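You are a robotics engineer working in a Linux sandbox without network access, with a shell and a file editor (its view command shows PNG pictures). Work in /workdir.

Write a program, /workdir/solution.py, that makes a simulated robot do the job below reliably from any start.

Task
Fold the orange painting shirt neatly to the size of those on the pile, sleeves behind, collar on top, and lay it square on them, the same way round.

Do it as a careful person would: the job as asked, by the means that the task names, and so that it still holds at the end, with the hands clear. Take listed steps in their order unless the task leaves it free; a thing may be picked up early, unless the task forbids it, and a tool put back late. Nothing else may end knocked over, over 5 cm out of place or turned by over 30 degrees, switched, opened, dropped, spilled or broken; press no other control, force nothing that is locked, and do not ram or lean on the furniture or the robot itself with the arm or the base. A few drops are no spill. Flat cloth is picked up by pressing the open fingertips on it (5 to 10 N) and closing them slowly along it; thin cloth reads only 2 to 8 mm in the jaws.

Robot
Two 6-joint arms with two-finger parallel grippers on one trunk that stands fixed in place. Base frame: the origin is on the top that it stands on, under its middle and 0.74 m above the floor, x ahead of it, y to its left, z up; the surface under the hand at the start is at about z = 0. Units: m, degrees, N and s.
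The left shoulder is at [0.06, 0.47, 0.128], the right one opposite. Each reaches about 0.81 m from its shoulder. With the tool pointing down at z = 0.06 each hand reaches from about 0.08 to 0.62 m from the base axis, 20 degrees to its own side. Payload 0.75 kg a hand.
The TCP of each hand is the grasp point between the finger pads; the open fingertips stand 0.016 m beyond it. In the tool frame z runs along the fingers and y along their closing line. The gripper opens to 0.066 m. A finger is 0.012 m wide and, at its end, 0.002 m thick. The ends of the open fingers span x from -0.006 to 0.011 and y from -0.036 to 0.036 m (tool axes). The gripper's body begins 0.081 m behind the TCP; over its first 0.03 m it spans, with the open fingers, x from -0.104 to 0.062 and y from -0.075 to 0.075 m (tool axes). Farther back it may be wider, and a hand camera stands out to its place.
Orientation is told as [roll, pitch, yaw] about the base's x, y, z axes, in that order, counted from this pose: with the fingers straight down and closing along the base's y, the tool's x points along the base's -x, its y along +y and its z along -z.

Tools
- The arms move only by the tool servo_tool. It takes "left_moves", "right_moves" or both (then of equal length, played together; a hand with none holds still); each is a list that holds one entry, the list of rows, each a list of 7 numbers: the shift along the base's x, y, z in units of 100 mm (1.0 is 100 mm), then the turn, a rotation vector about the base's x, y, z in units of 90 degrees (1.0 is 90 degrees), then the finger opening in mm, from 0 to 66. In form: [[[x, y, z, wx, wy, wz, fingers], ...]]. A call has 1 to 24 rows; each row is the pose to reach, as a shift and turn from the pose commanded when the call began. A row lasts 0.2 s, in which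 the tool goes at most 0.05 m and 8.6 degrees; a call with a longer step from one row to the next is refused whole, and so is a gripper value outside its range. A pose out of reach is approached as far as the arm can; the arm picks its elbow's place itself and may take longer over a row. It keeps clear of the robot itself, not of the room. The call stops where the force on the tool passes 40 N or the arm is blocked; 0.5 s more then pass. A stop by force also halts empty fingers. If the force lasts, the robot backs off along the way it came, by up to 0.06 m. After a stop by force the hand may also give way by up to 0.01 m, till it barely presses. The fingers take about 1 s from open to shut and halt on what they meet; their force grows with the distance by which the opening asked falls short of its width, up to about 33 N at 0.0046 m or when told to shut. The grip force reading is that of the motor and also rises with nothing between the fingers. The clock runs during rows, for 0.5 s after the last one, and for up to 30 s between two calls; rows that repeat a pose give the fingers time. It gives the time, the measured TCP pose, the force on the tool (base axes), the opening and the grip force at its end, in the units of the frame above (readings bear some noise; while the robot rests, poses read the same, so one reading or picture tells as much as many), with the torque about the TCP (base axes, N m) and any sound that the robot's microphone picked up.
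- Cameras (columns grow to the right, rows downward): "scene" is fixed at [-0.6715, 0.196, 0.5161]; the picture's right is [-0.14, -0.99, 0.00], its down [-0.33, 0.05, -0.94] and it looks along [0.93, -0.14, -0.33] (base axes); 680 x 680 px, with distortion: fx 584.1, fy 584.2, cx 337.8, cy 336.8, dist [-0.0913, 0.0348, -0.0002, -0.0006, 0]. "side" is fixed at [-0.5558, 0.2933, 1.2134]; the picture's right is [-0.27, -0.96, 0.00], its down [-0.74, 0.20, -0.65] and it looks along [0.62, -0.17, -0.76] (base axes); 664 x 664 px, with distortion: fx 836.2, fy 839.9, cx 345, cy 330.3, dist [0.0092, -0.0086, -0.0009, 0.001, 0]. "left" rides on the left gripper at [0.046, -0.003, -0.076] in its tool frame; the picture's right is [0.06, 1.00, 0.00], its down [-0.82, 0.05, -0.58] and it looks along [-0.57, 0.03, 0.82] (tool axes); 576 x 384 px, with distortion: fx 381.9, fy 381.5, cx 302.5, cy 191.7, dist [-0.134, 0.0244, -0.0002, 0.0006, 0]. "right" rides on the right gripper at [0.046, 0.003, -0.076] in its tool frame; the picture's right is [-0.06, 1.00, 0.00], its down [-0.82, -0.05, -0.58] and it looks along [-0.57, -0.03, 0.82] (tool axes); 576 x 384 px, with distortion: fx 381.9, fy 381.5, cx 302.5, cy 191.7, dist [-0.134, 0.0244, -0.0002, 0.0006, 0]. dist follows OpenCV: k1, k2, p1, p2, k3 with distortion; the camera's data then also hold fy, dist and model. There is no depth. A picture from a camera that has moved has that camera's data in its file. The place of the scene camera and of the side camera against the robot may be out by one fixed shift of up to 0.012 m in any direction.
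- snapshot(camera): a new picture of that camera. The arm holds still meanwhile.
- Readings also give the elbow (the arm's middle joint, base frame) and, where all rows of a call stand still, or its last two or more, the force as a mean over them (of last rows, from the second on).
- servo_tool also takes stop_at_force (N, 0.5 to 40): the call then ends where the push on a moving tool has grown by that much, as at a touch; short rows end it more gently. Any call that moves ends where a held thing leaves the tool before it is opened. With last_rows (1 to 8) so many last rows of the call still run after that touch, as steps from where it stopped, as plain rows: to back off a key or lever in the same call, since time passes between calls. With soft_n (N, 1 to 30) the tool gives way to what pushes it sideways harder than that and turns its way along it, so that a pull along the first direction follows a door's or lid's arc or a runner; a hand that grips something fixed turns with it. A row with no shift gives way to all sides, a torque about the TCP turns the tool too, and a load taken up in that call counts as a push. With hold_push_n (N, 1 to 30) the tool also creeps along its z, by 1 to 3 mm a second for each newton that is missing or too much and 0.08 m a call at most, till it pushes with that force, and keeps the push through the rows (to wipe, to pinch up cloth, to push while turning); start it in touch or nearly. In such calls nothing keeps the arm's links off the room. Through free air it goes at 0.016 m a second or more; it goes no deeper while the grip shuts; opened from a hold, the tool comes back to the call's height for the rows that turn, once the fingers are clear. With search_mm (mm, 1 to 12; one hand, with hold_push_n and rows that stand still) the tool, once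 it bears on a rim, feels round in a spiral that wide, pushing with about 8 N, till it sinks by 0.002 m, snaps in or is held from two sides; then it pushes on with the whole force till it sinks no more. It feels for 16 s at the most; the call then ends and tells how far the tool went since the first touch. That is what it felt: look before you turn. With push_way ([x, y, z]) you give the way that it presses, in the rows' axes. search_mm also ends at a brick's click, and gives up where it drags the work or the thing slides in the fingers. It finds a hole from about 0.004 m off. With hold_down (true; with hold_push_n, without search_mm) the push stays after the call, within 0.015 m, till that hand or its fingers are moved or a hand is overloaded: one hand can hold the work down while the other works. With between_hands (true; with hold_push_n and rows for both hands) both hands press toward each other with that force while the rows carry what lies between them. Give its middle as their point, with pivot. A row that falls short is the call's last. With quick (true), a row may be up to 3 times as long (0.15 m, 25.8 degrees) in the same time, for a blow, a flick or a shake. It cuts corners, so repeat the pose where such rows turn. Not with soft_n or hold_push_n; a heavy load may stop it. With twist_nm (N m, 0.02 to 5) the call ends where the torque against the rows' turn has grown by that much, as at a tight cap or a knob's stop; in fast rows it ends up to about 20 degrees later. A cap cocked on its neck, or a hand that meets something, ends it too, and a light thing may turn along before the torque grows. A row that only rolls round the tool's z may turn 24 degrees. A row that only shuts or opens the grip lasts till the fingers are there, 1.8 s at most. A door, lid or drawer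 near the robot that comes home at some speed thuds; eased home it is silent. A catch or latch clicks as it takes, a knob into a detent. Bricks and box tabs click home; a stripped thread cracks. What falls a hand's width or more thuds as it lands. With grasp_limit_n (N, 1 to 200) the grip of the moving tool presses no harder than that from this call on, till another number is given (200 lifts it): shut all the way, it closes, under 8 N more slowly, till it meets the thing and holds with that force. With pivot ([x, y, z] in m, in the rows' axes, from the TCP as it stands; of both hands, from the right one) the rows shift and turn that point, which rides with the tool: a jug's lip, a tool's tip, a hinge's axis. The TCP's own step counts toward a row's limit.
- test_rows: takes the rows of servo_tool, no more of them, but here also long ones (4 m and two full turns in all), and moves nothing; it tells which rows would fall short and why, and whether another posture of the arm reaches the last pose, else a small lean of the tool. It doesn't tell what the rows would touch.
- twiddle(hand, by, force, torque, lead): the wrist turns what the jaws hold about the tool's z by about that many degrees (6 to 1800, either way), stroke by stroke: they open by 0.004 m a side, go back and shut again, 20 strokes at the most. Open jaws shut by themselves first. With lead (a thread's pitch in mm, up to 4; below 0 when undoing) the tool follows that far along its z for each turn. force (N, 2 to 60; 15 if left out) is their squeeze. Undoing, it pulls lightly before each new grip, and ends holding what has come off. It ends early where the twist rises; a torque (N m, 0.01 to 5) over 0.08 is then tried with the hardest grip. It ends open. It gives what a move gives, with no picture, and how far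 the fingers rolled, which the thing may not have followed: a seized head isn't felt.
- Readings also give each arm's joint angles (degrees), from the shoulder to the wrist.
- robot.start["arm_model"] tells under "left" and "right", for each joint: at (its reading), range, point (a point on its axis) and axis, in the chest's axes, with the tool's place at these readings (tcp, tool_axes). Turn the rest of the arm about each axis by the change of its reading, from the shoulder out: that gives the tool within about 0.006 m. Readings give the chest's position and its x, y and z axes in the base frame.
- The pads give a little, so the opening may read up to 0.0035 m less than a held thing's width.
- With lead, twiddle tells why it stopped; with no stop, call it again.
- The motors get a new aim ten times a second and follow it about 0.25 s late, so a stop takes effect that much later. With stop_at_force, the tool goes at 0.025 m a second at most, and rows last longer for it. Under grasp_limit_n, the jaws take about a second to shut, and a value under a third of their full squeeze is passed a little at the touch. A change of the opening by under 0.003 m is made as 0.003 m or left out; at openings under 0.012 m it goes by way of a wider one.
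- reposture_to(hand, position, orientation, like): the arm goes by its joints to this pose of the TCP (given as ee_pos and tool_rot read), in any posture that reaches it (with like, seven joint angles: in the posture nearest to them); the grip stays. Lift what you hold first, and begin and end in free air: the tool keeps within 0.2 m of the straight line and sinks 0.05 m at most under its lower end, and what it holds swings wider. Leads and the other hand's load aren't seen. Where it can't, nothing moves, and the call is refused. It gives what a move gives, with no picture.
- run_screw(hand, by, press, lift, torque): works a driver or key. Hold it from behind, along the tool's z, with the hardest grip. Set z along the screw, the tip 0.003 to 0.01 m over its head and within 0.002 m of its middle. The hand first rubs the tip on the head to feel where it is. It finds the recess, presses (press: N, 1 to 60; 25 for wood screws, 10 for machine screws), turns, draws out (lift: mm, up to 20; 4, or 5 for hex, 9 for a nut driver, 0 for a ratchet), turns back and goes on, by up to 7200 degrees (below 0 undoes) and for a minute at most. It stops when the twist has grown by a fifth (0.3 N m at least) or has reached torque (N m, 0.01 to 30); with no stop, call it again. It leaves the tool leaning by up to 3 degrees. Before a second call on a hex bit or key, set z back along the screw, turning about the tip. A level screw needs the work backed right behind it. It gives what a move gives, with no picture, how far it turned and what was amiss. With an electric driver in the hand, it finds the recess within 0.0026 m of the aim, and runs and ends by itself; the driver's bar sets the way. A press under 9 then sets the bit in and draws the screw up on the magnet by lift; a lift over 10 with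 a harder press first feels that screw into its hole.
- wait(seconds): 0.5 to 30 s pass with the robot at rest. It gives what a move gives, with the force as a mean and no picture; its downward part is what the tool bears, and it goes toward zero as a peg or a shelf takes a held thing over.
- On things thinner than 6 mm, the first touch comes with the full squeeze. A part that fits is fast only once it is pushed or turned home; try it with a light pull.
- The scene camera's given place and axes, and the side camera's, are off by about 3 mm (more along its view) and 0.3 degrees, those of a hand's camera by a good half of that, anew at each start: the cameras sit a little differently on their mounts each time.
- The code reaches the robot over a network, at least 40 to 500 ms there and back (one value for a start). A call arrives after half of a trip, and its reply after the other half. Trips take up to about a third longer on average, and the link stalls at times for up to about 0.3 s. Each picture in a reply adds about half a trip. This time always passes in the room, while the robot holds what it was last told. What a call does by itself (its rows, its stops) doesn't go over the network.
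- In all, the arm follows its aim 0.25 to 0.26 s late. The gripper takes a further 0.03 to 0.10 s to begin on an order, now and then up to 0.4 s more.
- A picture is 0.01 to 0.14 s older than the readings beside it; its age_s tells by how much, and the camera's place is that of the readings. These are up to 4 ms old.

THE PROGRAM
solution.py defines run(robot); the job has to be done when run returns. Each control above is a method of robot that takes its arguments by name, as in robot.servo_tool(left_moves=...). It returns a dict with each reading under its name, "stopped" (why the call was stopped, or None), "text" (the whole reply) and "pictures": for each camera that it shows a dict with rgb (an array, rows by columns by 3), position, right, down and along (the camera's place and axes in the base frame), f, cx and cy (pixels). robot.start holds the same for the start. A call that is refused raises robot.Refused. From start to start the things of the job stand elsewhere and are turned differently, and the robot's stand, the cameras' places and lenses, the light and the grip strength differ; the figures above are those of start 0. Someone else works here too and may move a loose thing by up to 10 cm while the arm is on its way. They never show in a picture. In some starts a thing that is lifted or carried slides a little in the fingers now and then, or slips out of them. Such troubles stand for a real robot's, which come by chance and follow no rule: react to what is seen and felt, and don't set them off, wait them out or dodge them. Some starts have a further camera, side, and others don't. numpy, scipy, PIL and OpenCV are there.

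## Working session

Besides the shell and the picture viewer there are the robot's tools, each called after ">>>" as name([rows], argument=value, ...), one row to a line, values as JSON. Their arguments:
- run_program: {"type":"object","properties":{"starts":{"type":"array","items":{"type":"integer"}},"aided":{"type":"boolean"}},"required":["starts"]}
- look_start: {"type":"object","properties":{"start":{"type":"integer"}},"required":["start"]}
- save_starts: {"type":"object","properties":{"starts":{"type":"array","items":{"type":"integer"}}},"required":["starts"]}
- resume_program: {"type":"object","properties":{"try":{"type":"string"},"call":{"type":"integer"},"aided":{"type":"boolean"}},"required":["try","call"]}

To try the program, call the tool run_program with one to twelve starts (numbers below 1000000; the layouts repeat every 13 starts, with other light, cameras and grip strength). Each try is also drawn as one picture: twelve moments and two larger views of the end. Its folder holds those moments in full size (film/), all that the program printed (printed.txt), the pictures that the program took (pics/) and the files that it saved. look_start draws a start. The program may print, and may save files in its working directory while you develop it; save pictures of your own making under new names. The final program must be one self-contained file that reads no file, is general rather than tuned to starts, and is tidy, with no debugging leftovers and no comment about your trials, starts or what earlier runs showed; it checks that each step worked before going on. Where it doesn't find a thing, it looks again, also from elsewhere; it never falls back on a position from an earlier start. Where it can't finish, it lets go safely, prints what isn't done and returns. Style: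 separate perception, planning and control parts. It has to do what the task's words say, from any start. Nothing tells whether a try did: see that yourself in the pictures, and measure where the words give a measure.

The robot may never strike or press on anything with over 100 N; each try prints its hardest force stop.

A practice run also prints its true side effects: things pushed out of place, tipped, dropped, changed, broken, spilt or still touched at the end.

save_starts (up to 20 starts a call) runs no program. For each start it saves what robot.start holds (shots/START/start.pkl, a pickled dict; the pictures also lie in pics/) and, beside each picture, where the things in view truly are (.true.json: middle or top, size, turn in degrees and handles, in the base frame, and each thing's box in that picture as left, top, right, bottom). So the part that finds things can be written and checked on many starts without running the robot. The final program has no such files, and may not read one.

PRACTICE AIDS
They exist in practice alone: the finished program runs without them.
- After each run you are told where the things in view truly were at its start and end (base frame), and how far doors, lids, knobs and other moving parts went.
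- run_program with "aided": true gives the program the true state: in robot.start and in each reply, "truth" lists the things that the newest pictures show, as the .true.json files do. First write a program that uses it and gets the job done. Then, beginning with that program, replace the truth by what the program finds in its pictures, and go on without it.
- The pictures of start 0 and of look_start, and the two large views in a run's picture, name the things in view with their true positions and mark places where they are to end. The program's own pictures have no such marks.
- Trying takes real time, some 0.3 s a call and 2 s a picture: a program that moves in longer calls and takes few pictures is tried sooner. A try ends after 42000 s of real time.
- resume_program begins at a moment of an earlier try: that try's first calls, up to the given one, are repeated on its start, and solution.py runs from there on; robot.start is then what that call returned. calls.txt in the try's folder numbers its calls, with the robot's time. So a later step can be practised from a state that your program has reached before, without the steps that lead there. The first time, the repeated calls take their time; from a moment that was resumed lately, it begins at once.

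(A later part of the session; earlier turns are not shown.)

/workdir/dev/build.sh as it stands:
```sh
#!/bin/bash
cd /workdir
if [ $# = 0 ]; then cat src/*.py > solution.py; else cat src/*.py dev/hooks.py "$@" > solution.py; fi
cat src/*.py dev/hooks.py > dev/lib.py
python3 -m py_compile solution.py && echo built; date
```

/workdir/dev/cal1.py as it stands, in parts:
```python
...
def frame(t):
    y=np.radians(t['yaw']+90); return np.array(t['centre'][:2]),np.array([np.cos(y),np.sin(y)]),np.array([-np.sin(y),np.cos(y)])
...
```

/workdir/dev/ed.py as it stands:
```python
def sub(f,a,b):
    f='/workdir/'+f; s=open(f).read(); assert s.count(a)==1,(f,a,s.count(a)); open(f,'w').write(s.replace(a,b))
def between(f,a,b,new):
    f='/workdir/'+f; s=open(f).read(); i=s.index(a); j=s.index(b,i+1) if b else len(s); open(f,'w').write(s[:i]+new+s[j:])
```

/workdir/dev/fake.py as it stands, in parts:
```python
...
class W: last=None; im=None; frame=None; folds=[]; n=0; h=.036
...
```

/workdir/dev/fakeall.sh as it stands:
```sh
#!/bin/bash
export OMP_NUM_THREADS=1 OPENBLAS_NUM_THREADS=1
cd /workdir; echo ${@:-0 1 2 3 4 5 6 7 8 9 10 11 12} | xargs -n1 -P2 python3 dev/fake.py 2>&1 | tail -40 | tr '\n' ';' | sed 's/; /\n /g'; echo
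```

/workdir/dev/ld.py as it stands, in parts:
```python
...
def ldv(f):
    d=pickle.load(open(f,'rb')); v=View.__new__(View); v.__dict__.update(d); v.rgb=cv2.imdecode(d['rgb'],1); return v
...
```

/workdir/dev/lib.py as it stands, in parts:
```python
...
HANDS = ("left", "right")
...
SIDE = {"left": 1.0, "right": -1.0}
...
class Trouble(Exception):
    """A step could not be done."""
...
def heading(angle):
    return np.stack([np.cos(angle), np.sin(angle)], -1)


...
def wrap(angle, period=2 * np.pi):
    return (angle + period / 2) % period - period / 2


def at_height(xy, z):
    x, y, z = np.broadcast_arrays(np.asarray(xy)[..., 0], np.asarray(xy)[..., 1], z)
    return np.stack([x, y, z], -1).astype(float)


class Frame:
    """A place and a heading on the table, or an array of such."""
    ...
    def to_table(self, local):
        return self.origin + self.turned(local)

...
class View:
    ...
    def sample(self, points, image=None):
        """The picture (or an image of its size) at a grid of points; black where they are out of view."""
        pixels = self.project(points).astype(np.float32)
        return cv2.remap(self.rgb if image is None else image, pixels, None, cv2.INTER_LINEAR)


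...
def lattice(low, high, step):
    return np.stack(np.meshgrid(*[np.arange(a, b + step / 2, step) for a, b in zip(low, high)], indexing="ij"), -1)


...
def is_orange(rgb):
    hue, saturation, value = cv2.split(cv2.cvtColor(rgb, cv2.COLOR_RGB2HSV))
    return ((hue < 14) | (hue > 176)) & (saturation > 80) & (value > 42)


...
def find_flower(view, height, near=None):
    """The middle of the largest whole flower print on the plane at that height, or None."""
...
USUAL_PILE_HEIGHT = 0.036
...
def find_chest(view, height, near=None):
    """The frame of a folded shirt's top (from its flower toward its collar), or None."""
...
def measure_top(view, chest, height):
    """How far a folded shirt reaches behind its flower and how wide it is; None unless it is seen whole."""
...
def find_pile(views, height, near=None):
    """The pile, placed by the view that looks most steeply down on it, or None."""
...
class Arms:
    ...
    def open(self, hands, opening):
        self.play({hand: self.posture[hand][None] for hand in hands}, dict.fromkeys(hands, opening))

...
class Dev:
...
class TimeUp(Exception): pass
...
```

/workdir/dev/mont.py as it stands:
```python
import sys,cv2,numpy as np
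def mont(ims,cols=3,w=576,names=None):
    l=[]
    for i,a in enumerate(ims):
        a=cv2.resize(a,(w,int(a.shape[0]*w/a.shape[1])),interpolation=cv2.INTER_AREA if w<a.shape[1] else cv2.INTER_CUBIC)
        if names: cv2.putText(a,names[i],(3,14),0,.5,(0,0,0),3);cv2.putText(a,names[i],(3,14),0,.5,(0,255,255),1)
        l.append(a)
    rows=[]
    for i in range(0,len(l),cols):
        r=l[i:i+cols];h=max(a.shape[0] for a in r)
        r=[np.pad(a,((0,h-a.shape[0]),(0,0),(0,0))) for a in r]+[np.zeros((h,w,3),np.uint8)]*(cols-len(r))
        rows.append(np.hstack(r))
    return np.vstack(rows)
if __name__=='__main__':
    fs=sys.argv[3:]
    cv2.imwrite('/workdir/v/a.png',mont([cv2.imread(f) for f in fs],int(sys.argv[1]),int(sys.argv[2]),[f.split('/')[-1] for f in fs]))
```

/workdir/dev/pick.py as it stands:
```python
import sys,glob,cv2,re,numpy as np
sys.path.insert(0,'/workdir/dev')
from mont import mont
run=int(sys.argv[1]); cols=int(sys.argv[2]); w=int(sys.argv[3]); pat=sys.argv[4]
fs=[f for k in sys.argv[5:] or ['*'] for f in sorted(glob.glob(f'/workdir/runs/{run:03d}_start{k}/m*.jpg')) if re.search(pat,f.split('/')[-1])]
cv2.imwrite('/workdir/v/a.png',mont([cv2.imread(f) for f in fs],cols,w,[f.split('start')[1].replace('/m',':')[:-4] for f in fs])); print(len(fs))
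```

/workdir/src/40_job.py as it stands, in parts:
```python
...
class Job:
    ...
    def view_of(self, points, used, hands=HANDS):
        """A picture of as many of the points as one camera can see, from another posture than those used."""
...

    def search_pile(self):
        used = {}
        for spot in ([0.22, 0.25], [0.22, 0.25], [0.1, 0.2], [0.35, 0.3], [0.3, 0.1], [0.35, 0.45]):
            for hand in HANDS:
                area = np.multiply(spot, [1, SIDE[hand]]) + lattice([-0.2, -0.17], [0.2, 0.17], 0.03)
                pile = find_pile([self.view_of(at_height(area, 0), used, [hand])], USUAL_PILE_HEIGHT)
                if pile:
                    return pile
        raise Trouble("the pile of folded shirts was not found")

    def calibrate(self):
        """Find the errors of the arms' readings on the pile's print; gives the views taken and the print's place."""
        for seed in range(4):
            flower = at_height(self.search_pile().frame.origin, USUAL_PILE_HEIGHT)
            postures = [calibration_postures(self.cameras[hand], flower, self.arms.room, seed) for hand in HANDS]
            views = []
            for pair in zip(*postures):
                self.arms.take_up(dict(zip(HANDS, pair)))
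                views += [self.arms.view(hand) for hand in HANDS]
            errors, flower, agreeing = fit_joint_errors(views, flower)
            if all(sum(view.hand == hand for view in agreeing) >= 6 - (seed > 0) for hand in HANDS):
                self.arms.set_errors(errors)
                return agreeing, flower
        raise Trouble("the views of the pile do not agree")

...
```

```bash
cd /workdir/dev; cat fake.py | head -120; head -20 /tmp/runs/fake_start4/log.txt | cut -c1-200; grep -h "^TOP" /tmp/runs/fake_start*/log.txt | head -20
```

```text
"""kinematic stand-in for the robot with painted pictures and scripted cloth, to catch crashes before a run"""
import sys,os,pickle,json,numpy as np,shutil,cv2,glob,time
from scipy.spatial.transform import Rotation as Ro
k=int(sys.argv[1]); st=pickle.load(open(f'/workdir/shots/{k}/start.pkl','rb')); T=[t for f in glob.glob(f'/workdir/shots/{k}/pics/*.true.json')+glob.glob(f'/workdir/shots/{k+13}/pics/*.true.json') for t in json.load(open(f))['things']]
d=f'/tmp/runs/fake_start{k}'; shutil.rmtree(d,ignore_errors=True); os.makedirs(d); os.chdir(d)
sys.path.insert(0,'/workdir'); import solution as S
from solution import Frame,box,heading,norm,at_height
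p=max([t for t in T if 'folded' in t['name']],key=lambda t:t['centre'][2]); a=np.radians(p['yaw']+90); PILE=Frame(np.array(p['centre'][:2])-.0645*heading(a),a)
heap=np.array([t for t in T if 'painting' in t['name']][0]['centre'][:2]); side=-np.sign(p['centre'][1])
front={1:.6,7:.59,2:.455,5:.4,6:.47,11:.46,12:.4}.get(k%13,.645)
def fill(im,P,c): cv2.fillPoly(im,[np.int32((S.to_cells(P)[:,::-1]*2+.5)*8)],c,cv2.LINE_AA,3)
OR=(190,95,55,255)
def flower(im,f,cut=-.056):
    fill(im,f.to_table(box([cut,-.06],[.056,.06])),(225,220,205,255)); t=np.arange(16)*np.pi/8
    fill(im,f.to_table(heading(t)*np.tile([.047,.027],8)[:,None]),(80,85,158,255)); fill(im,f.to_table(heading(t)*.011),(230,170,40,255))
base=np.full((980,1320,4),(195,195,185,255),np.uint8)
fill(base,box([front,-1],[1,1]),(150,143,140,255) if side>0 else (60,58,55,255)); fill(base,box([-1,-1],[front-.7,1]),(150,143,140,255) if side<0 else (60,58,55,255))
top=np.zeros_like(base); fill(top,PILE.to_table(box([-.04,-.092],[.173,.092])),OR); flower(top,PILE,-.04)
class W: last=None; im=None; frame=None; folds=[]; n=0; h=.036
def world():
    m=getattr(S.Dev,'last',None); now=getattr(S.Dev,'now',None)
    if now is not None and now.hem is not None and R.mid:
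        im=base.copy(); fill(im,Frame(now.hem.to_table([.012,.02]),now.hem.angle-.06).to_table(box([0,-.085],[.25,.085])),OR); return im
    if W.im is not None and m is W.last: return W.im
    W.last=m; W.im=im=base.copy()
    def paint(lie): im[cv2.resize((lie.depth(S.MAP_XY)>0).astype(np.uint8),None,fx=2,fy=2)>0]=OR
    if m is None: t=np.arange(9)*.7; fill(im,heap+heading(t+k)*np.array([.13,.09,.1,.08,.11,.09,.1,.11,.08])[:,None],OR)
    elif m.name=='drawing_out':
        o=m.outcome; f=Frame((o[1]+o[2])/2,S.bearing(o[1]-o[0])); fill(im,f.to_table([[.01,0],[-.15,.07],[-.38,.06],[-.46,0],[-.36,-.07],[-.15,-.07]]),OR)
    elif m.name=='stretching':
        A,B=m.waypoints[-1][:,:2]; n=S.unit((A+B)/2-m.outcome.mean(0)); sg=np.sign(S.across(A-B)@n)
        n=sg*S.unit(S.across(A-B)); h,c=S.HEM_CORNER*[1,-sg],S.CUFF_TOP*[1,sg]; ang=S.bearing(A-B)-S.bearing(c-h); paint(S.Lie(Frame(Frame(B,ang).to_table(-h),ang),[Frame(A+.006*n,S.bearing(n))]))
    elif m.name=='spreading':
        o=m.outcome; W.frame=Frame((o[0]+o[-1])/2,S.bearing(o[8]-(o[0]+o[-1])/2)); W.folds=[]; paint(S.Lie(W.frame)); W.n+=1
        if W.n==1: flower(im,Frame(W.frame.to_table([.267,0]),W.frame.angle))
    elif m.name=='side_fold':
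        sg=np.sign(W.frame.to_local(m.waypoints[0][0,:2])[1]); W.folds.append(S.side_fold(S.Lie(W.frame),sg,.19)); paint(S.Lie(W.frame,W.folds))
    elif m.name=='towing':
        sh=(m.waypoints[-1]-m.waypoints[0])[0,:2]; im[cv2.resize((S.Lie(W.frame,W.folds).depth(S.MAP_XY-sh)>0).astype(np.uint8),None,fx=2,fy=2)>0]=OR
    elif m.name[:4] in('half','refo'):
        if m.name[0]=='h': o=m.outcome; W.f=Frame((o[1]+o[2])/2,S.bearing(o[0]-o[1]))
        d=.064 if m.name[0]=='r' else .09; f=Frame(W.f.to_table([.056,0]),W.f.angle); fill(im,f.to_table([[-d,-.094],[.14,-.094],[.17,-.052],[.157,0],[.17,.052],[.14,.094],[-d,.094]]),OR); flower(im,f)
    else: W.h=.07
    return im
RAYS={}
def render(p):
    key=p['rgb'].shape
    if key not in RAYS:
        px=np.stack(np.meshgrid(np.arange(key[1]),np.arange(key[0])),-1).reshape(-1,1,2).astype(np.float32)
        u=cv2.undistortPoints(px,np.array([[p['f'],0,p['cx']],[0,p['fy'],p['cy']],[0,0,1]]),np.array(p['dist'],float)); RAYS[key]=at_height(u.reshape(*key[:2],2),1)
    r=RAYS[key]@np.array([p['right'],p['down'],p['along']]); c=np.array(p['position']); w=world()
    def at(im,z): return cv2.remap(im,np.float32(S.to_cells(c+r*((z-c[2])/np.minimum(r[...,2:],-1e-3)))[...,::-1]*2+.5),None,cv2.INTER_LINEAR,borderMode=cv2.BORDER_REPLICATE)
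    a,b=at(w,.002),at(top,W.h); return np.where(b[...,3:]>250,b[...,:3],a[...,:3])
class R:
    start=st; Refused=ValueError; t=0; mid=False
    P={h:np.array(st[h+'_ee_pos']) for h in S.HANDS}; A={h:Ro.from_euler('xyz',st[h+'_tool_rot'],degrees=True).as_matrix()@S.TOOL_DOWN for h in S.HANDS}
    P0=dict(P);A0=dict(A);last={k:v for k,v in st.items() if k!='pictures'}; rng=np.random.default_rng(k)
    def servo_tool(s,**k):
        o=dict(s.last); o['stopped']=None; cut=None
        shut=[h for h in S.HANDS if h+'_moves' in k and k[h+'_moves'][0][0][6]==0 and o[h+'_grip_width']>0]
        if shut and s.rng.random()<float(os.environ.get('SLIP',0)): cut=1+s.rng.integers(sum(r[6]==0 for r in k[shut[0]+'_moves'][0]))
        for h in S.HANDS:
            if h+'_moves' in k:
                r=np.array(k[h+'_moves'][0]);n=len(r);assert n<=24 and np.isfinite(r).all() and 0<=r[:,6].min() and r[:,6].max()<=66
                z=np.vstack([np.zeros(7),r]); f=3 if k.get('quick') else 1; Q=Ro.from_rotvec(z[:,3:6]*np.pi/2)
                assert norm(np.diff(z[:,:3],axis=0)).max()<=.5*f and (Q[1:]*Q[:-1].inv()).magnitude().max()<np.radians(8.6*f)
                r=r[:cut]; s.P[h]=s.P[h]+r[-1,:3]/10; s.A[h]=Ro.from_rotvec(r[-1,3:6]*np.pi/2).as_matrix()@s.A[h]
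                q=S.joints_for(h,s.P[h],s.A[h])[0]
                o[h+'_ee_pos']=s.P[h];o[h+'_tool_rot']=Ro.from_matrix(s.A[h]@S.TOOL_DOWN).as_euler('xyz',degrees=True);o[h+'_grip_width']=max(r[-1,6]/1e3,.006)
        if cut: o['stopped']='slip'; o[shut[s.rng.integers(len(shut))]+'_grip_width']=0.
        R.mid=all(k[h+'_moves'][0][-1][6]==0 for h in S.HANDS if h+'_moves' in k)
        s.t+=n*.2+.8;o['clock']=s.t;s.last=o;return o
    def reposture_to(s,hand,position,**k): s.P[hand]=np.array(position); s.last={**s.last,hand+'_ee_pos':s.P[hand]}; return s.last
    def snapshot(s,camera):
        p=dict(st['pictures'][camera]);s.t+=.2
        if camera in s.P:
            M=s.A[camera]@s.A0[camera].T;p['position']=s.P[camera]+M@(p['position']-s.P0[camera])
            for a in('right','down','along'):p[a]=M@p[a]
            p['rgb']=render(p)
        return {'pictures':{camera:p}}
S.LIMIT=int(os.environ.get('LIMIT',70))
S.sag=lambda hand,q: 0*q
t=time.time(); S.run(R()); print(k,'ok',round(time.time()-t))
VAR slight 0.012
#1 view left
#2 view right
#3 t=2.6 r=0 l n=7q tip [0.13  0.305 0.465] err [-1.3 -0.6 -0.7] q [ -9 -48  90  59 111 123] F [1.2, 0.5, 0.7] w 66.0 0.1  
#3 t=2.6 r=0 r n=7q tip [ 0.205 -0.403  0.341] err [-2.4 -0.7 -1.3] q [ 25 -42 100   0 105   0] F [0.1, -0.1, -0.3] w 66.0 0.0  
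#4 view left
#5 t=5.2 r=0 l n=8q tip [0.206 0.4   0.343] err [ 1.7 -0.5 -3.3] q [ 25 -42 100   0 105 123] F [1.2, 0.5, 0.7] w 66.0 0.1  
#5 t=5.2 r=0 r n=8q tip [ 0.306 -0.306  0.463] err [ 1.8 -0.4  0.1] q [ -1 -10  67  58 113 128] F [0.1, -0.1, -0.3] w 66.0 0.0  
#6 view right
#7 t=7.0 r=1 l n=4q tip [0.306 0.305 0.464] err [1.8 0.4 0.1] q [ -1 -10  66  58 113 128] F [1.2, 0.5, 0.7] w 66.0 0.1  
#7 t=7.0 r=1 r n=4q tip [ 0.207 -0.4    0.343] err [-1.1 -0.8 -1. ] q [ 25 -42 100   0 105 128] F [0.1, -0.1, -0.3] w 66.0 0.0  
#8 view left
#9 t=8.8 r=1 l n=4q tip [0.207 0.4   0.343] err [-1.1  0.8 -1. ] q [ 25 -42 100   0 105 128] F [1.2, 0.5, 0.7] w 66.0 0.1  
#9 t=8.8 r=1 r n=4q tip [ 0.178 -0.194  0.454] err [0.3 1.6 0.1] q [ 47 -15  63  29 107 138] F [0.1, -0.1, -0.3] w 66.0 0.0  
#10 view right
#11 t=10.6 r=1 l n=4q tip [0.16  0.235 0.464] err [ 2.3 -1.2  1.2] q [ 24 -26  81  56 105 127] F [1.2, 0.5, 0.7] w 66.0 0.1  
#11 t=10.6 r=1 r n=4q tip [ 0.207 -0.4    0.343] err [-0.9 -1.3 -1. ] q [ 25 -42 100   0 105 138] F [0.1, -0.1, -0.3] w 66.0 0.0  
#12 view left
#13 t=12.4 r=1 l n=4q tip [0.207 0.4   0.343] err [-1.1  0.8 -1. ] q [ 25 -42 100   0 105 127] F [1.2, 0.5, 0.7] w 66.0 0.1  
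#13 t=12.4 r=1 r n=4q tip [ 0.166 -0.236  0.463] err [1.4 1.7 1.4] q [ 29 -31  83  45  96 147] F [0.1, -0.1, -0.3] w 66.0 0.0  
TOP overhang 0.004 shift [-0.0141  0.0048] turn -0.0 gaps 0.019
TOP overhang 0.003 shift [-0.0216 -0.0034] turn 0.4 gaps 0.024
TOP overhang 0.003 shift [-0.0211  0.0006] turn 0.0 gaps 0.023
TOP overhang 0.003 shift [-0.0201 -0.0059] turn -0.0 gaps 0.022
TOP overhang 0.004 shift [-0.0173 -0.0066] turn 0.0 gaps 0.019
TOP overhang 0.004 shift [-0.0197 -0.0024] turn -0.1 gaps 0.022
TOP overhang 0.005 shift [-0.0187 -0.0044] turn 0.1 gaps 0.02
TOP overhang 0.003 shift [-0.0168 -0.0017] turn 0.0 gaps 0.019
TOP overhang 0.004 shift [-0.0213 -0.0012] turn 0.2 gaps 0.023
TOP overhang 0.005 shift [-0.0234 -0.001 ] turn -0.1 gaps 0.025
TOP overhang 0.004 shift [-0.0215 -0.0023] turn -0.1 gaps 0.023
TOP overhang 0.005 shift [-0.0202  0.0048] turn -0.1 gaps 0.022
TOP overhang 0.003 shift [-0.0175 -0.0018] turn -0.1 gaps 0.019
TOP overhang 0.004 shift [-0.0225  0.0002] turn 0.1 gaps 0.025
```

```bash
cd /workdir/dev; cat > /tmp/t.py <<'EOF'
from ld import *
import json
for k in (4,17):
  for f in glob.glob(f'/workdir/shots/{k}/pics/*.true.json'):
    print(k,os.path.basename(f),[(t['name'][:14],t['centre'],t.get('yaw')) for t in json.load(open(f))['things'] if 'folded' in t['name']])
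ims=[ldv(f).rgb[...,::-1].copy() for f in sorted(glob.glob('/tmp/runs/fake_start4/d/v*.pkl'))[2:10]]
cv2.imwrite('/workdir/v/a.png',mont(ims,4,400,['']*8))
EOF
cp /tmp/t.py t_tmp.py; ./py t_tmp.py
```

```text
4 000_side.true.json [('folded orange ', [0.28, -0.243, 0.031], -118.0), ('folded orange ', [0.289, -0.24, 0.01], -120.0)]
4 000_scene.true.json [('folded orange ', [0.28, -0.243, 0.031], -118.0), ('folded orange ', [0.289, -0.24, 0.01], -120.0)]
4 000_right.true.json [('folded orange ', [0.28, -0.243, 0.031], -118.0), ('folded orange ', [0.289, -0.24, 0.01], -120.0)]
4 000_left.true.json [('folded orange ', [0.28, -0.243, 0.031], -118.0), ('folded orange ', [0.289, -0.24, 0.01], -120.0)]
17 000_side.true.json [('folded orange ', [0.28, -0.243, 0.031], -118.0), ('folded orange ', [0.289, -0.24, 0.01], -120.0)]
17 000_scene.true.json [('folded orange ', [0.28, -0.243, 0.031], -118.0), ('folded orange ', [0.289, -0.24, 0.01], -120.0)]
17 000_right.true.json [('folded orange ', [0.28, -0.243, 0.031], -118.0), ('folded orange ', [0.289, -0.24, 0.01], -120.0)]
17 000_left.true.json [('folded orange ', [0.28, -0.243, 0.031], -118.0), ('folded orange ', [0.289, -0.24, 0.01], -120.0)]
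```

View /workdir/v/a.png

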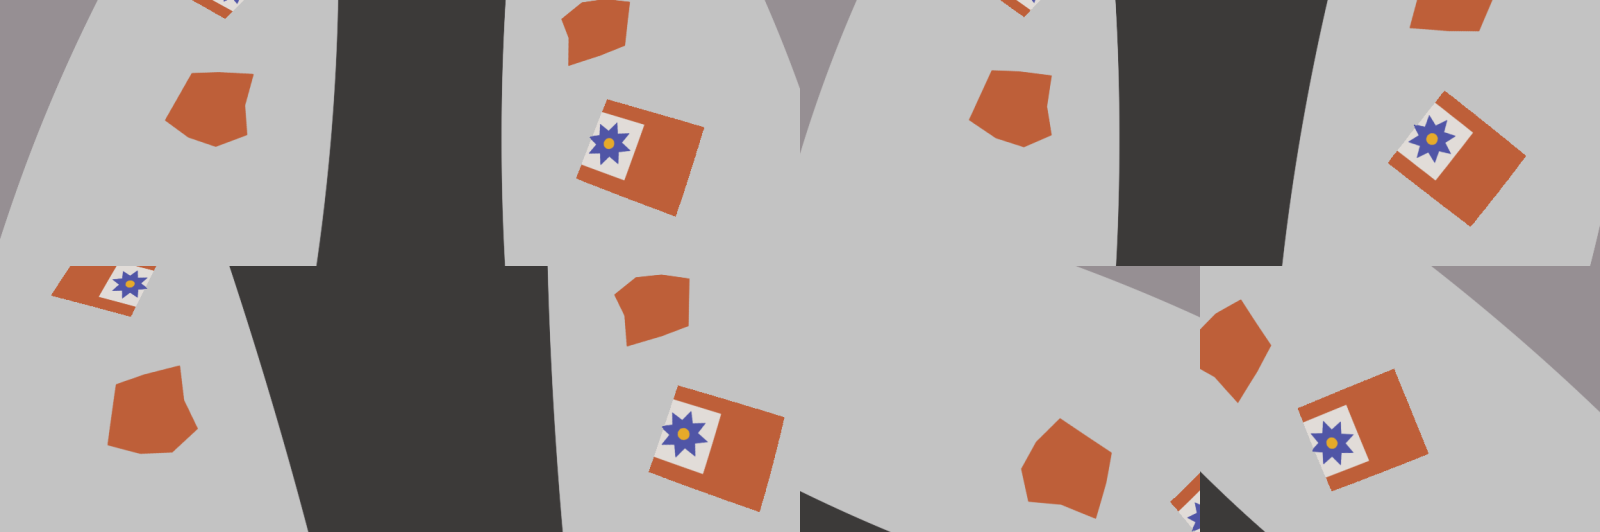

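```bash
cd /workdir/dev; cat > t_tmp.py <<'EOF'
from ld import *
for f in sorted(glob.glob('/tmp/runs/fake_start4/d/v*right.pkl'))[1:7]:
    v=ldv(f); fl=find_flower(v,.036); c=find_chest(v,.036)
    print(f[-14:],fl,c and np.degrees(c.angle),c and measure_top(v,c,.036))
    if fl is not None:
        angles = np.radians(np.arange(0, 360, 2.5)); rings = at_height(fl + np.arange(0.028, 0.042, 0.001)[:, None, None] * heading(angles), .036)
        petal = np.angle(-(v.sample(rings)[..., 1] * np.exp(8j * angles)).sum()) / 8
        frames = [Frame(fl, wrap(petal + i * np.pi / 4)) for i in range(8)]
        sh = lattice([0.075, -0.065], [0.14, 0.065], 0.005)
        print(np.degrees(petal),[is_orange(v.sample(at_height(frame.to_table(sh), .036))).mean().round(2) for frame in frames])
EOF
./py t_tmp.py
```

```text
v006_right.pkl [ 0.2231 -0.2129] -27.9717191883644 None
17.028280811635593 [np.float64(0.64), np.float64(0.22), np.float64(0.04), np.float64(0.0), np.float64(0.04), np.float64(0.22), np.float64(0.64), np.float64(1.0)]
v010_right.pkl [ 0.2231 -0.2128] -27.954987532052286 None
17.045012467947668 [np.float64(0.64), np.float64(0.23), np.float64(0.04), np.float64(0.0), np.float64(0.04), np.float64(0.23), np.float64(0.66), np.float64(1.0)]
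v014_right.pkl [ 0.2231 -0.2128] -27.97566677675364 None
17.0243332232463 [np.float64(0.64), np.float64(0.23), np.float64(0.04), np.float64(0.0), np.float64(0.04), np.float64(0.22), np.float64(0.65), np.float64(1.0)]
v018_right.pkl [ 0.2231 -0.2129] -27.94219769943166 None
17.057802300568333 [np.float64(0.64), np.float64(0.22), np.float64(0.04), np.float64(0.0), np.float64(0.04), np.float64(0.22), np.float64(0.65), np.float64(1.0)]
v022_right.pkl [ 0.2231 -0.2129] -27.964291742938375 None
17.03570825706156 [np.float64(0.64), np.float64(0.23), np.float64(0.04), np.float64(0.0), np.float64(0.04), np.float64(0.21), np.float64(0.39), np.float64(0.88)]
v026_right.pkl [ 0.223  -0.2129] None None
17.03432569412068 [np.float64(0.65), np.float64(0.22), np.float64(0.04), np.float64(0.0), np.float64(0.04), np.float64(0.23), np.float64(0.64), np.float64(1.0)]
```

```bash
cd /workdir/dev; cat > /tmp/e3.py <<'EOF'
import sys; sys.path.insert(0,'/workdir/dev')
from ed import *
between('src/40_job.py','    def search_pile(self):','    def calibrate(self):','''    def search_pile(self):
        """Look over the table for the pile, with further looks at any chest that shows only in part."""
        used, spots = {}, ([0.22, 0.25], [0.22, 0.25], [0.1, 0.2], [0.35, 0.3], [0.3, 0.1], [0.35, 0.45])
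        for spot, hand in itertools.product(spots, HANDS):
            area = np.multiply(spot, [1, SIDE[hand]]) + lattice([-0.2, -0.17], [0.2, 0.17], 0.03)
            for _ in range(3):
                view = self.view_of(at_height(area, 0), used, [hand])
                pile, chest = find_pile([view], USUAL_PILE_HEIGHT), find_chest(view, USUAL_PILE_HEIGHT)
                if pile:
                    return pile
                if chest is None:
                    break
                area = chest.to_table(lattice([-0.09, -0.14], [0.23, 0.14], 0.02))
        raise Trouble("the pile of folded shirts was not found")

''')
sub('dev/fake.py',"else: W.h=.07","else: W.h=.07; print(k,'carried',S.Dev.calls); raise S.TimeUp()")
EOF
python3 /tmp/e3.py; ./build.sh dev/x9.py; rm -rf /tmp/runs/fake_start*; time ./fakeall.sh 4 12; ./fsum.sh 0 300
```

```text
built
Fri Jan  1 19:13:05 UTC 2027
4 carried 176;dev time limit;4 ok 32;12 carried 171;dev time limit;12 ok 33;
12: slight=0.012 draw draw stre spre spre side side towi !half half refo carr
4: slight=0.012 draw draw stre spre spre side side towi !half half refo carr
real	0m33.397s
user	0m56.013s
sys	0m8.247s
```

>>> run_program(starts=[92,93,96,97,102,103,105,106,109,91,94,95], aided=true)

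```text
start 92: the program ran to its end; ended at 886 s after 395 calls; force stops 0; side effects: none; picture: runs/026_start92/film.png
truly, at the start (base frame, m): orange painting shirt middle [0.127, 0.1, 0.028], its own corners (two of the hem, then the upper outer ends) [[0.069, 0.13, 0.002], [0.08, 0.039, 0.002], [0.105, 0.006, 0.001], [0.1, 0.189, 0.001]], the middle of its top edge [0.221, 0.06, 0.002], 21% lying open; folded orange shirt middle [0.136, -0.265, 0.031], turned -100.0 degrees; folded orange shirt middle [0.145, -0.267, 0.01], turned -103.0 degrees; green paint pot middle [0.223, -0.79, 0.024], turned 90.0 degrees; blue paint pot middle [0.149, -0.79, 0.024], turned 90.0 degrees
truly, at the end (base frame, m): orange painting shirt middle [0.123, -0.253, 0.055], its own corners (two of the hem, then the upper outer ends) [[0.192, -0.224, 0.058], [0.177, -0.324, 0.05], [0.148, -0.257, 0.046], [0.145, -0.299, 0.051]], the middle of its top edge [0.214, -0.265, 0.045], 27% lying open; folded orange shirt middle [0.136, -0.263, 0.031], turned -100.0 degrees; folded orange shirt middle [0.146, -0.266, 0.01], turned -103.0 degrees
The shirt lies on the pile.

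start 93: the program ran to its end; ended at 1365 s after 634 calls; force stops 0; side effects: none; picture: runs/026_start93/film.png
truly, at the start (base frame, m): orange painting shirt middle [0.191, -0.222, 0.028], its own corners (two of the hem, then the upper outer ends) [[0.256, -0.231, 0.002], [0.216, -0.148, 0.002], [0.182, -0.126, 0.001], [0.246, -0.297, 0.001]], the middle of its top edge [0.089, -0.215, 0.002], 21% lying open; orange paint pot middle [0.349, 0.74, 0.024], turned -90.0 degrees; folded orange shirt middle [0.21, 0.249, 0.031], turned 77.0 degrees; folded orange shirt middle [0.2, 0.25, 0.01], turned 74.0 degrees; blue paint pot middle [0.201, 0.74, 0.024], turned -90.0 degrees; purple paint pot middle [0.386, 0.81, 0.024], turned -90.0 degrees
truly, at the end (base frame, m): orange painting shirt middle [0.217, 0.242, 0.056], its own corners (two of the hem, then the upper outer ends) [[0.126, 0.225, 0.048], [0.158, 0.302, 0.057], [0.189, 0.211, 0.065], [0.242, 0.245, 0.047]], the middle of its top edge [0.11, 0.27, 0.043], 28% lying open; folded orange shirt middle [0.209, 0.248, 0.031], turned 77.0 degrees; folded orange shirt middle [0.2, 0.249, 0.01], turned 75.0 degrees
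The shirt lies on the pile.

start 96: the program ran to its end; ended at 1198 s after 490 calls; force stops 0; side effects: none; picture: runs/026_start96/film.png
truly, at the start (base frame, m): orange painting shirt middle [0.203, -0.112, 0.028], its own corners (two of the hem, then the upper outer ends) [[0.266, -0.129, 0.002], [0.237, -0.042, 0.002], [0.206, -0.016, 0.001], [0.248, -0.194, 0.001]], the middle of its top edge [0.103, -0.092, 0.002], 20% lying open; folded orange shirt middle [0.15, 0.251, 0.031], turned 124.0 degrees; orange paint pot middle [0.299, 0.79, 0.024], turned -90.0 degrees; folded orange shirt middle [0.146, 0.245, 0.01], turned 122.0 degrees
truly, at the end (base frame, m): orange painting shirt middle [0.15, -0.191, 0.01], its own corners (two of the hem, then the upper outer ends) [[0.256, -0.045, 0.006], [0.201, -0.018, 0.01], [0.033, -0.321, 0.001], [0.295, -0.293, 0.005]], the middle of its top edge [0.046, -0.313, 0.002], 62% lying open; folded orange shirt middle [0.15, 0.251, 0.031], turned 124.0 degrees; folded orange shirt middle [0.146, 0.245, 0.01], turned 122.0 degrees
dev time limit

start 97: the program ran to its end; ended at 1253 s after 564 calls; force stops 0; side effects: painting shirt is still touched; picture: runs/026_start97/film.png
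truly, at the start (base frame, m): orange painting shirt middle [0.215, -0.261, 0.028], its own corners (two of the hem, then the upper outer ends) [[0.28, -0.268, 0.002], [0.238, -0.187, 0.002], [0.204, -0.165, 0.001], [0.272, -0.335, 0.001]], the middle of its top edge [0.113, -0.256, 0.002], 20% lying open; folded orange shirt middle [0.219, 0.263, 0.031], turned 93.0 degrees; orange paint pot middle [0.349, 0.74, 0.024], turned -90.0 degrees; folded orange shirt middle [0.208, 0.257, 0.01], turned 90.0 degrees; black paint pot middle [0.275, 0.74, 0.024], turned -90.0 degrees; blue paint pot middle [0.201, 0.74, 0.024], turned -90.0 degrees; purple paint pot middle [0.386, 0.81, 0.024], turned -90.0 degrees; teal paint pot middle [0.312, 0.81, 0.024], turned -90.0 degrees
truly, at the end (base frame, m): orange painting shirt middle [0.203, -0.148, 0.01], its own corners (two of the hem, then the upper outer ends) [[-0.029, -0.17, 0.002], [0.028, -0.049, 0.022], [0.354, -0.056, 0.008], [0.234, -0.231, 0.001]], the middle of its top edge [0.364, -0.221, 0.009], 70% lying open; folded orange shirt middle [0.219, 0.262, 0.031], turned 93.0 degrees; folded orange shirt middle [0.208, 0.256, 0.01], turned 90.0 degrees
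dev time limit

start 102: the program ran to its end; ended at 1145 s after 563 calls; force stops 0; side effects: none; picture: runs/026_start102/film.png
truly, at the start (base frame, m): orange painting shirt middle [0.194, -0.232, 0.028], its own corners (two of the hem, then the upper outer ends) [[0.259, -0.242, 0.002], [0.22, -0.159, 0.002], [0.186, -0.136, 0.001], [0.248, -0.308, 0.001]], the middle of its top edge [0.093, -0.224, 0.002], 20% lying open; orange paint pot middle [0.349, 0.74, 0.024], turned -90.0 degrees; black paint pot middle [0.275, 0.74, 0.024], turned -90.0 degrees; blue paint pot middle [0.201, 0.74, 0.024], turned -90.0 degrees; purple paint pot middle [0.386, 0.81, 0.024], turned -90.0 degrees; teal paint pot middle [0.312, 0.81, 0.024], turned -90.0 degrees; folded orange shirt middle [0.154, 0.21, 0.031], turned 77.0 degrees; folded orange shirt middle [0.145, 0.211, 0.01], turned 74.0 degrees; yellow paint pot middle [0.238, 0.81, 0.024], turned -90.0 degrees; green paint pot middle [0.127, 0.74, 0.024], turned -90.0 degrees; red paint pot middle [0.164, 0.81, 0.024], turned -90.0 degrees
truly, at the end (base frame, m): orange painting shirt middle [0.178, 0.214, 0.056], its own corners (two of the hem, then the upper outer ends) [[0.107, 0.182, 0.046], [0.126, 0.257, 0.051], [0.131, 0.187, 0.061], [0.15, 0.161, 0.051]], the middle of its top edge [0.074, 0.229, 0.043], 26% lying open; folded orange shirt middle [0.172, 0.225, 0.031], turned 84.0 degrees; folded orange shirt middle [0.161, 0.226, 0.01], turned 81.0 degrees
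The shirt lies on the pile.

start 103: the program ran to its end; ended at 1134 s after 474 calls; force stops 0; side effects: none; picture: runs/026_start103/film.png
truly, at the start (base frame, m): orange painting shirt middle [0.223, -0.184, 0.028], its own corners (two of the hem, then the upper outer ends) [[0.285, -0.204, 0.002], [0.26, -0.115, 0.002], [0.23, -0.087, 0.001], [0.264, -0.267, 0.001]], the middle of its top edge [0.124, -0.159, 0.002], 20% lying open; orange paint pot middle [0.299, 0.79, 0.024], turned -90.0 degrees; black paint pot middle [0.225, 0.79, 0.024], turned -90.0 degrees; folded orange shirt middle [0.099, 0.221, 0.031], turned 119.0 degrees
truly, at the end (base frame, m): orange painting shirt middle [0.249, -0.318, 0.015], its own corners (two of the hem, then the upper outer ends) [[0.341, -0.534, 0.01], [0.326, -0.424, 0.001], [0.203, -0.234, 0.001], [0.274, -0.292, 0.009]], the middle of its top edge [0.175, -0.15, 0.002], 37% lying open; folded orange shirt middle [0.099, 0.221, 0.031], turned 119.0 degrees; folded orange shirt middle [0.093, 0.216, 0.01], turned 116.0 degrees
dev time limit

start 105: the program ran to its end; ended at 1473 s after 661 calls; force stops 0; side effects: none; picture: runs/026_start105/film.png
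truly, at the start (base frame, m): orange painting shirt middle [0.127, 0.1, 0.028], its own corners (two of the hem, then the upper outer ends) [[0.069, 0.13, 0.002], [0.08, 0.039, 0.002], [0.105, 0.006, 0.001], [0.1, 0.189, 0.001]], the middle of its top edge [0.221, 0.06, 0.002], 21% lying open; folded orange shirt middle [0.136, -0.265, 0.031], turned -100.0 degrees; folded orange shirt middle [0.145, -0.267, 0.01], turned -103.0 degrees
truly, at the end (base frame, m): orange painting shirt middle [0.262, 0.195, 0.015], its own corners (two of the hem, then the upper outer ends) [[0.347, 0.249, 0.006], [0.28, 0.419, 0.002], [0.343, 0.337, 0.002], [0.212, -0.048, 0.016]], the middle of its top edge [0.319, 0.133, 0.003], 41% lying open; folded orange shirt middle [0.136, -0.265, 0.031], turned -100.0 degrees; folded orange shirt middle [0.145, -0.267, 0.01], turned -103.0 degrees
dev time limit

start 106: the program ran to its end; ended at 1291 s after 591 calls; force stops 0; side effects: none; picture: runs/026_start106/film.png
truly, at the start (base frame, m): orange painting shirt middle [0.191, -0.222, 0.028], its own corners (two of the hem, then the upper outer ends) [[0.256, -0.231, 0.002], [0.216, -0.148, 0.002], [0.182, -0.126, 0.001], [0.246, -0.297, 0.001]], the middle of its top edge [0.089, -0.215, 0.002], 21% lying open; orange paint pot middle [0.349, 0.74, 0.024], turned -90.0 degrees; folded orange shirt middle [0.21, 0.249, 0.031], turned 77.0 degrees; black paint pot middle [0.275, 0.74, 0.024], turned -90.0 degrees; folded orange shirt middle [0.2, 0.25, 0.01], turned 74.0 degrees; blue paint pot middle [0.201, 0.74, 0.024], turned -90.0 degrees; purple paint pot middle [0.386, 0.81, 0.024], turned -90.0 degrees; teal paint pot middle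 [0.312, 0.81, 0.024], turned -90.0 degrees
truly, at the end (base frame, m): orange painting shirt middle [0.209, -0.156, 0.004], its own corners (two of the hem, then the upper outer ends) [[0.095, 0.09, 0.009], [0.392, 0.038, 0.002], [0.438, -0.3, 0.004], [-0.05, -0.223, 0.015]], the middle of its top edge [0.18, -0.348, 0.002], 97% lying open; folded orange shirt middle [0.21, 0.249, 0.031], turned 77.0 degrees; folded orange shirt middle [0.2, 0.25, 0.01], turned 74.0 degrees
dev time limit

start 109: the program ran to its end; ended at 928 s after 438 calls; force stops 0; side effects: none; picture: runs/026_start109/film.png
truly, at the start (base frame, m): orange painting shirt middle [0.203, -0.112, 0.028], its own corners (two of the hem, then the upper outer ends) [[0.266, -0.129, 0.002], [0.237, -0.042, 0.002], [0.206, -0.016, 0.001], [0.248, -0.194, 0.001]], the middle of its top edge [0.103, -0.092, 0.002], 20% lying open; folded orange shirt middle [0.15, 0.251, 0.031], turned 124.0 degrees; orange paint pot middle [0.299, 0.79, 0.024], turned -90.0 degrees; folded orange shirt middle [0.146, 0.245, 0.01], turned 122.0 degrees; black paint pot middle [0.225, 0.79, 0.024], turned -90.0 degrees; purple paint pot middle [0.336, 0.86, 0.024], turned -90.0 degrees; blue paint pot middle [0.151, 0.79, 0.024], turned -90.0 degrees; teal paint pot middle [0.262, 0.86, 0.024], turned -90.0 degrees
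truly, at the end (base frame, m): orange painting shirt middle [0.165, 0.259, 0.058], its own corners (two of the hem, then the upper outer ends) [[0.122, 0.191, 0.05], [0.07, 0.268, 0.052], [0.164, 0.29, 0.047], [0.174, 0.243, 0.052]], the middle of its top edge [0.081, 0.171, 0.043], 27% lying open; folded orange shirt middle [0.15, 0.251, 0.031], turned 124.0 degrees; folded orange shirt middle [0.146, 0.245, 0.01], turned 122.0 degrees
The shirt lies on the pile.

start 91: the program ran to its end; ended at 1086 s after 505 calls; force stops 0; side effects: none; picture: runs/026_start91/film.png
truly, at the start (base frame, m): orange painting shirt middle [0.197, 0.194, 0.028], its own corners (two of the hem, then the upper outer ends) [[0.133, 0.184, 0.002], [0.195, 0.116, 0.002], [0.234, 0.104, 0.001], [0.123, 0.25, 0.001]], the middle of its top edge [0.297, 0.217, 0.002], 20% lying open; folded orange shirt middle [0.241, -0.158, 0.031], turned -83.0 degrees; folded orange shirt middle [0.253, -0.148, 0.01], turned -86.0 degrees
truly, at the end (base frame, m): orange painting shirt middle [0.23, -0.16, 0.056], its own corners (two of the hem, then the upper outer ends) [[0.291, -0.11, 0.053], [0.31, -0.176, 0.046], [0.268, -0.242, 0.055], [0.267, -0.166, 0.047]], the middle of its top edge [0.346, -0.131, 0.043], 28% lying open; folded orange shirt middle [0.241, -0.158, 0.031], turned -83.0 degrees; folded orange shirt middle [0.253, -0.148, 0.01], turned -86.0 degrees
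The shirt lies on the pile.

start 94: the program ran to its end; ended at 1158 s after 549 calls; force stops 0; side effects: none; picture: runs/026_start94/film.png
truly, at the start (base frame, m): orange painting shirt middle [0.189, 0.07, 0.028], its own corners (two of the hem, then the upper outer ends) [[0.124, 0.071, 0.002], [0.173, -0.006, 0.002], [0.21, -0.025, 0.001], [0.126, 0.138, 0.001]], the middle of its top edge [0.291, 0.074, 0.002], 20% lying open; folded orange shirt middle [0.29, -0.299, 0.031], turned -64.0 degrees; folded orange shirt middle [0.297, -0.294, 0.01], turned -66.0 degrees
truly, at the end (base frame, m): orange painting shirt middle [0.287, -0.297, 0.055], its own corners (two of the hem, then the upper outer ends) [[0.331, -0.245, 0.049], [0.36, -0.316, 0.049], [0.341, -0.299, 0.05], [0.336, -0.328, 0.055]], the middle of its top edge [0.387, -0.237, 0.049], 28% lying open; folded orange shirt middle [0.289, -0.294, 0.031], turned -63.0 degrees; folded orange shirt middle [0.295, -0.289, 0.01], turned -66.0 degrees
The shirt lies on the pile.

start 95: the program ran to its end; ended at 967 s after 393 calls; force stops 0; side effects: none; picture: runs/026_start95/film.png
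truly, at the start (base frame, m): orange painting shirt middle [0.222, 0.113, 0.028], its own corners (two of the hem, then the upper outer ends) [[0.169, 0.152, 0.002], [0.166, 0.06, 0.002], [0.186, 0.024, 0.001], [0.209, 0.206, 0.001]], the middle of its top edge [0.309, 0.06, 0.002], 20% lying open; folded orange shirt middle [0.28, -0.243, 0.031], turned -118.0 degrees; folded orange shirt middle [0.289, -0.24, 0.01], turned -120.0 degrees
truly, at the end (base frame, m): orange painting shirt middle [0.262, -0.244, 0.057], its own corners (two of the hem, then the upper outer ends) [[0.355, -0.234, 0.045], [0.292, -0.32, 0.056], [0.291, -0.24, 0.046], [0.27, -0.281, 0.052]], the middle of its top edge [0.371, -0.261, 0.043], 27% lying open; folded orange shirt middle [0.28, -0.243, 0.031], turned -118.0 degrees; folded orange shirt middle [0.289, -0.24, 0.01], turned -120.0 degrees
The shirt lies on the pile.
```

```bash
cd /workdir/dev; cat sum.sh; ./sum.sh 26 1500
```

```text
#!/bin/bash
for d in /workdir/runs/$(printf %03d $1)_start*; do echo ${d##*start}: $(grep -h "^VAR\|^MOVE\|noplan\|LETGO\|TRANSFER\|held False" $d/log.txt | awk '{print $1=="MOVE"? substr($2,1,4) : ($1=="noplan"? "!" substr($2,1,4) : ($1=="VAR"? $2"="$3$4 : ($1=="held"? "MISS" : "["substr($0,index($0,":")+1,70)"]")))}' | tr '\n' ' ' | cut -c1-${2:-420}); done
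102: slight=0.012 draw draw stre spre spre spre side side towi !half half carr MISS carr MISS carr [ its chest is not smooth] clea draw draw stre spre side side towi !half half MISS half carr [ again] clea draw draw stre draw stre spre spre side side towi !half half MISS !half half refo carr
103: slight=0.016 draw draw stre draw draw stre draw stre draw draw stre draw stre spre spre spre spre spre draw stre !spre spre spre spre draw stre spre spre !spre spre spre side [ a side did not stay folded in] spre side side [ the sides are not folded to the pile's width] draw
105: slight=0.012 draw draw stre spre spre spre spre spre draw stre spre spre spre side side towi half MISS !half half refo refo !carr !carr carr MISS carr [ a move was cut short (it fell short)] MISS !carr !carr !carr !carr !carr !carr carr [ again] clea draw draw stre spre spre spre spre spre side side towi half MISS half refo MISS refo MISS carr [ its chest is not smooth] clea draw draw
106: slight=0.016 draw draw stre spre spre spre side side towi half carr [ again] clea draw draw stre spre side side towi half MISS !half half carr [ again] clea draw draw stre MISS stre draw stre spre spre spre draw stre spre spre spre spre draw stre spre spre
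109: slight=0.016 draw draw stre spre MISS spre spre side side towi !half half [ the shirt is not folded like the others] draw draw stre draw stre spre spre spre draw stre spre spre spre spre spre side side towi half MISS !half half carr
91: slight=0.016 draw draw stre spre spre spre spre side side towi !half half MISS !half half refo carr [ again] clea draw draw stre spre spre spre spre draw stre spre spre side side towi !half half MISS !half half refo carr MISS carr
92: slight=0.012 draw draw stre spre spre [ a move was cut short (it fell short)] MISS !spre !spre !spre !spre !spre !spre spre spre spre spre spre draw stre spre spre spre spre spre draw stre spre side side towi !half half MISS !half half carr
93: slight=0.012 draw draw stre draw draw stre spre spre side side towi !half half carr [ again] clea draw draw stre spre spre side side towi !half half carr [ again] clea draw draw stre MISS stre draw stre draw draw stre spre spre spre side side towi !half half carr
94: slight=0.016 draw draw stre spre spre side side towi !half half MISS !half half carr [ its chest is not smooth] clea draw draw stre spre MISS spre spre side side towi !half half MISS !half half carr MISS carr [ again] clea draw draw draw stre spre spre side side towi !half half MISS !half half carr
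95: slight=0.012 draw draw stre spre draw [ a move was cut short (it fell short)] MISS draw draw stre draw draw stre draw stre spre spre spre spre draw stre spre spre side side towi MISS towi half MISS half carr
96: slight=0.016 draw draw stre draw draw stre draw draw stre spre spre side side towi !half half refo refo [ the shirt is not folded like the others] draw draw stre spre draw stre draw stre draw stre draw stre draw draw stre MISS stre spre spre spre spre
97: slight=0.012 draw draw stre spre draw stre draw stre draw draw stre spre spre side side towi !half half carr [ again] clea draw draw stre draw stre spre spre side side towi !half half MISS !half half refo [ the shirt is not folded like the others] draw draw stre spre spre spre spre spre MISS
```

```bash
cd /workdir/dev; ./py pick.py 26 6 320 'piled'; grep -h "^RIPPLE\|^SEAM\|^TOP\|^PACKET\|^STACKED" ../runs/026_start*/log.txt | cut -c1-60 | wc -l; for d in ../runs/026_start*; do echo ${d##*start}: $(grep -h "^RIPPLE\|^SEAM\|^TOP\|^PACKET\|^MOVE half\|^MOVE refo\|^MOVE carr\|held False" $d/log.txt | awk '{ if($1=="MOVE") print "| " substr($2,1,4); else if($1=="RIPPLE") print "r" $2; else if ($1=="SEAM") print "s" $2; else if ($1=="held") print "X"; else if ($1=="TOP") print "ov" $3, "gap" $NF; else {match($0,/L [0-9.]+ W [0-9.]+/); a=substr($0,RSTART,RLENGTH); match($0,/skew [-0-9.]+/); print substr($2,1,1) substr($3,1,1), a, substr($0,RSTART,RLENGTH)} }' | tr '\n' ' ' | sed 's/0\././g; s/L //g; s/W //g; s/skew /k/g'); done
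```

```text
16
166
102: | half s.06 r.48 TT .236 .193 k.003 | carr X | carr X | carr s.059 r1.68 | half X | half s.047 r.72 TT .238 .179 k.007 | carr s.037 r1.07 ov.009 gap.014 | half X | half s.059 r1.36 TF .235 .185 k.001 | refo s.065 r.7 TT .241 .188 k.001 | carr s.044 r1.54 ov.014 gap.017
103:
105: | half X | half s.063 r1.79 TF .224 .177 k.008 | refo s.058 r.78 TF .244 .185 k-.006 | refo s.073 r.71 TT .232 .193 k.007 | carr X | carr X | carr s.061 r1.2 ov.01 gap.013 | half X | half s.058 r1.28 TF .235 .189 k.001 | refo X s.056 r1.28 TF .236 .189 k.002 | refo X s.047 r1.13 TT .236 .188 k.000 | carr s.04 r1.89
106: | half s.081 r.59 TT .231 .184 k-.014 | carr s.082 r1.14 ov.005 gap.007 | half X | half s.072 r.95 TT .236 .188 k-.007 | carr s.07 r1.29 ov.006 gap.011 X
109: X | half s.074 r1.03 FT .234 .202 k.013 | half X | half s.051 r.92 TT .224 .180 k-.005 | carr s.07 r.79 ov.005 gap.031
91: | half X | half s.077 r.81 TF .237 .198 k.029 | refo s.074 r1.04 TT .222 .198 k-.017 | carr s.068 r1.14 ov.007 gap.012 | half X | half s.068 r.9 TF .231 .187 k.024 | refo s.074 r.82 TT .229 .193 k-.015 | carr X | carr s.066 r1.33 ov.013 gap.019
92: X | half X | half s.075 r.74 TT .243 .199 k.014 | carr s.063 r.88 ov.011 gap.016
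93: | half s.078 r.51 TT .243 .189 k.007 | carr s.069 r1.02 ov.009 gap.011 | half s.072 r.56 TT .235 .188 k.001 | carr s.082 r1.08 ov.013 gap.007 X | half s.08 r.7 TT .235 .194 k.001 | carr s.071 r1.36 ov.008 gap.012
94: | half X | half s.065 r.97 TT .237 .197 k.003 | carr s.071 r2.08 X | half X | half s.073 r.91 TT .219 .182 k-.000 | carr X | carr s.071 r.88 ov.016 gap.016 | half X | half s.08 r1.05 TT .233 .183 k.009 | carr s.071 r1.12 ov.015 gap.014
95: X X | half X | half s.066 r1.13 TF .216 .196 k-.017 | carr s.045 r1.67 ov.018 gap.016
96: | half s.078 r1.23 TF .228 .203 k.041 | refo s.08 r1.16 TF .239 .210 k.046 | refo s.072 r2.06 TF .243 .211 k.048 X
97: | half s.076 r.6 TT .238 .195 k-.001 | carr s.067 r.91 ov.012 gap.017 | half X | half s.043 r1.71 TF .222 .194 k-.021 | refo s.061 r.93 FT .235 .211 k.002 X
```

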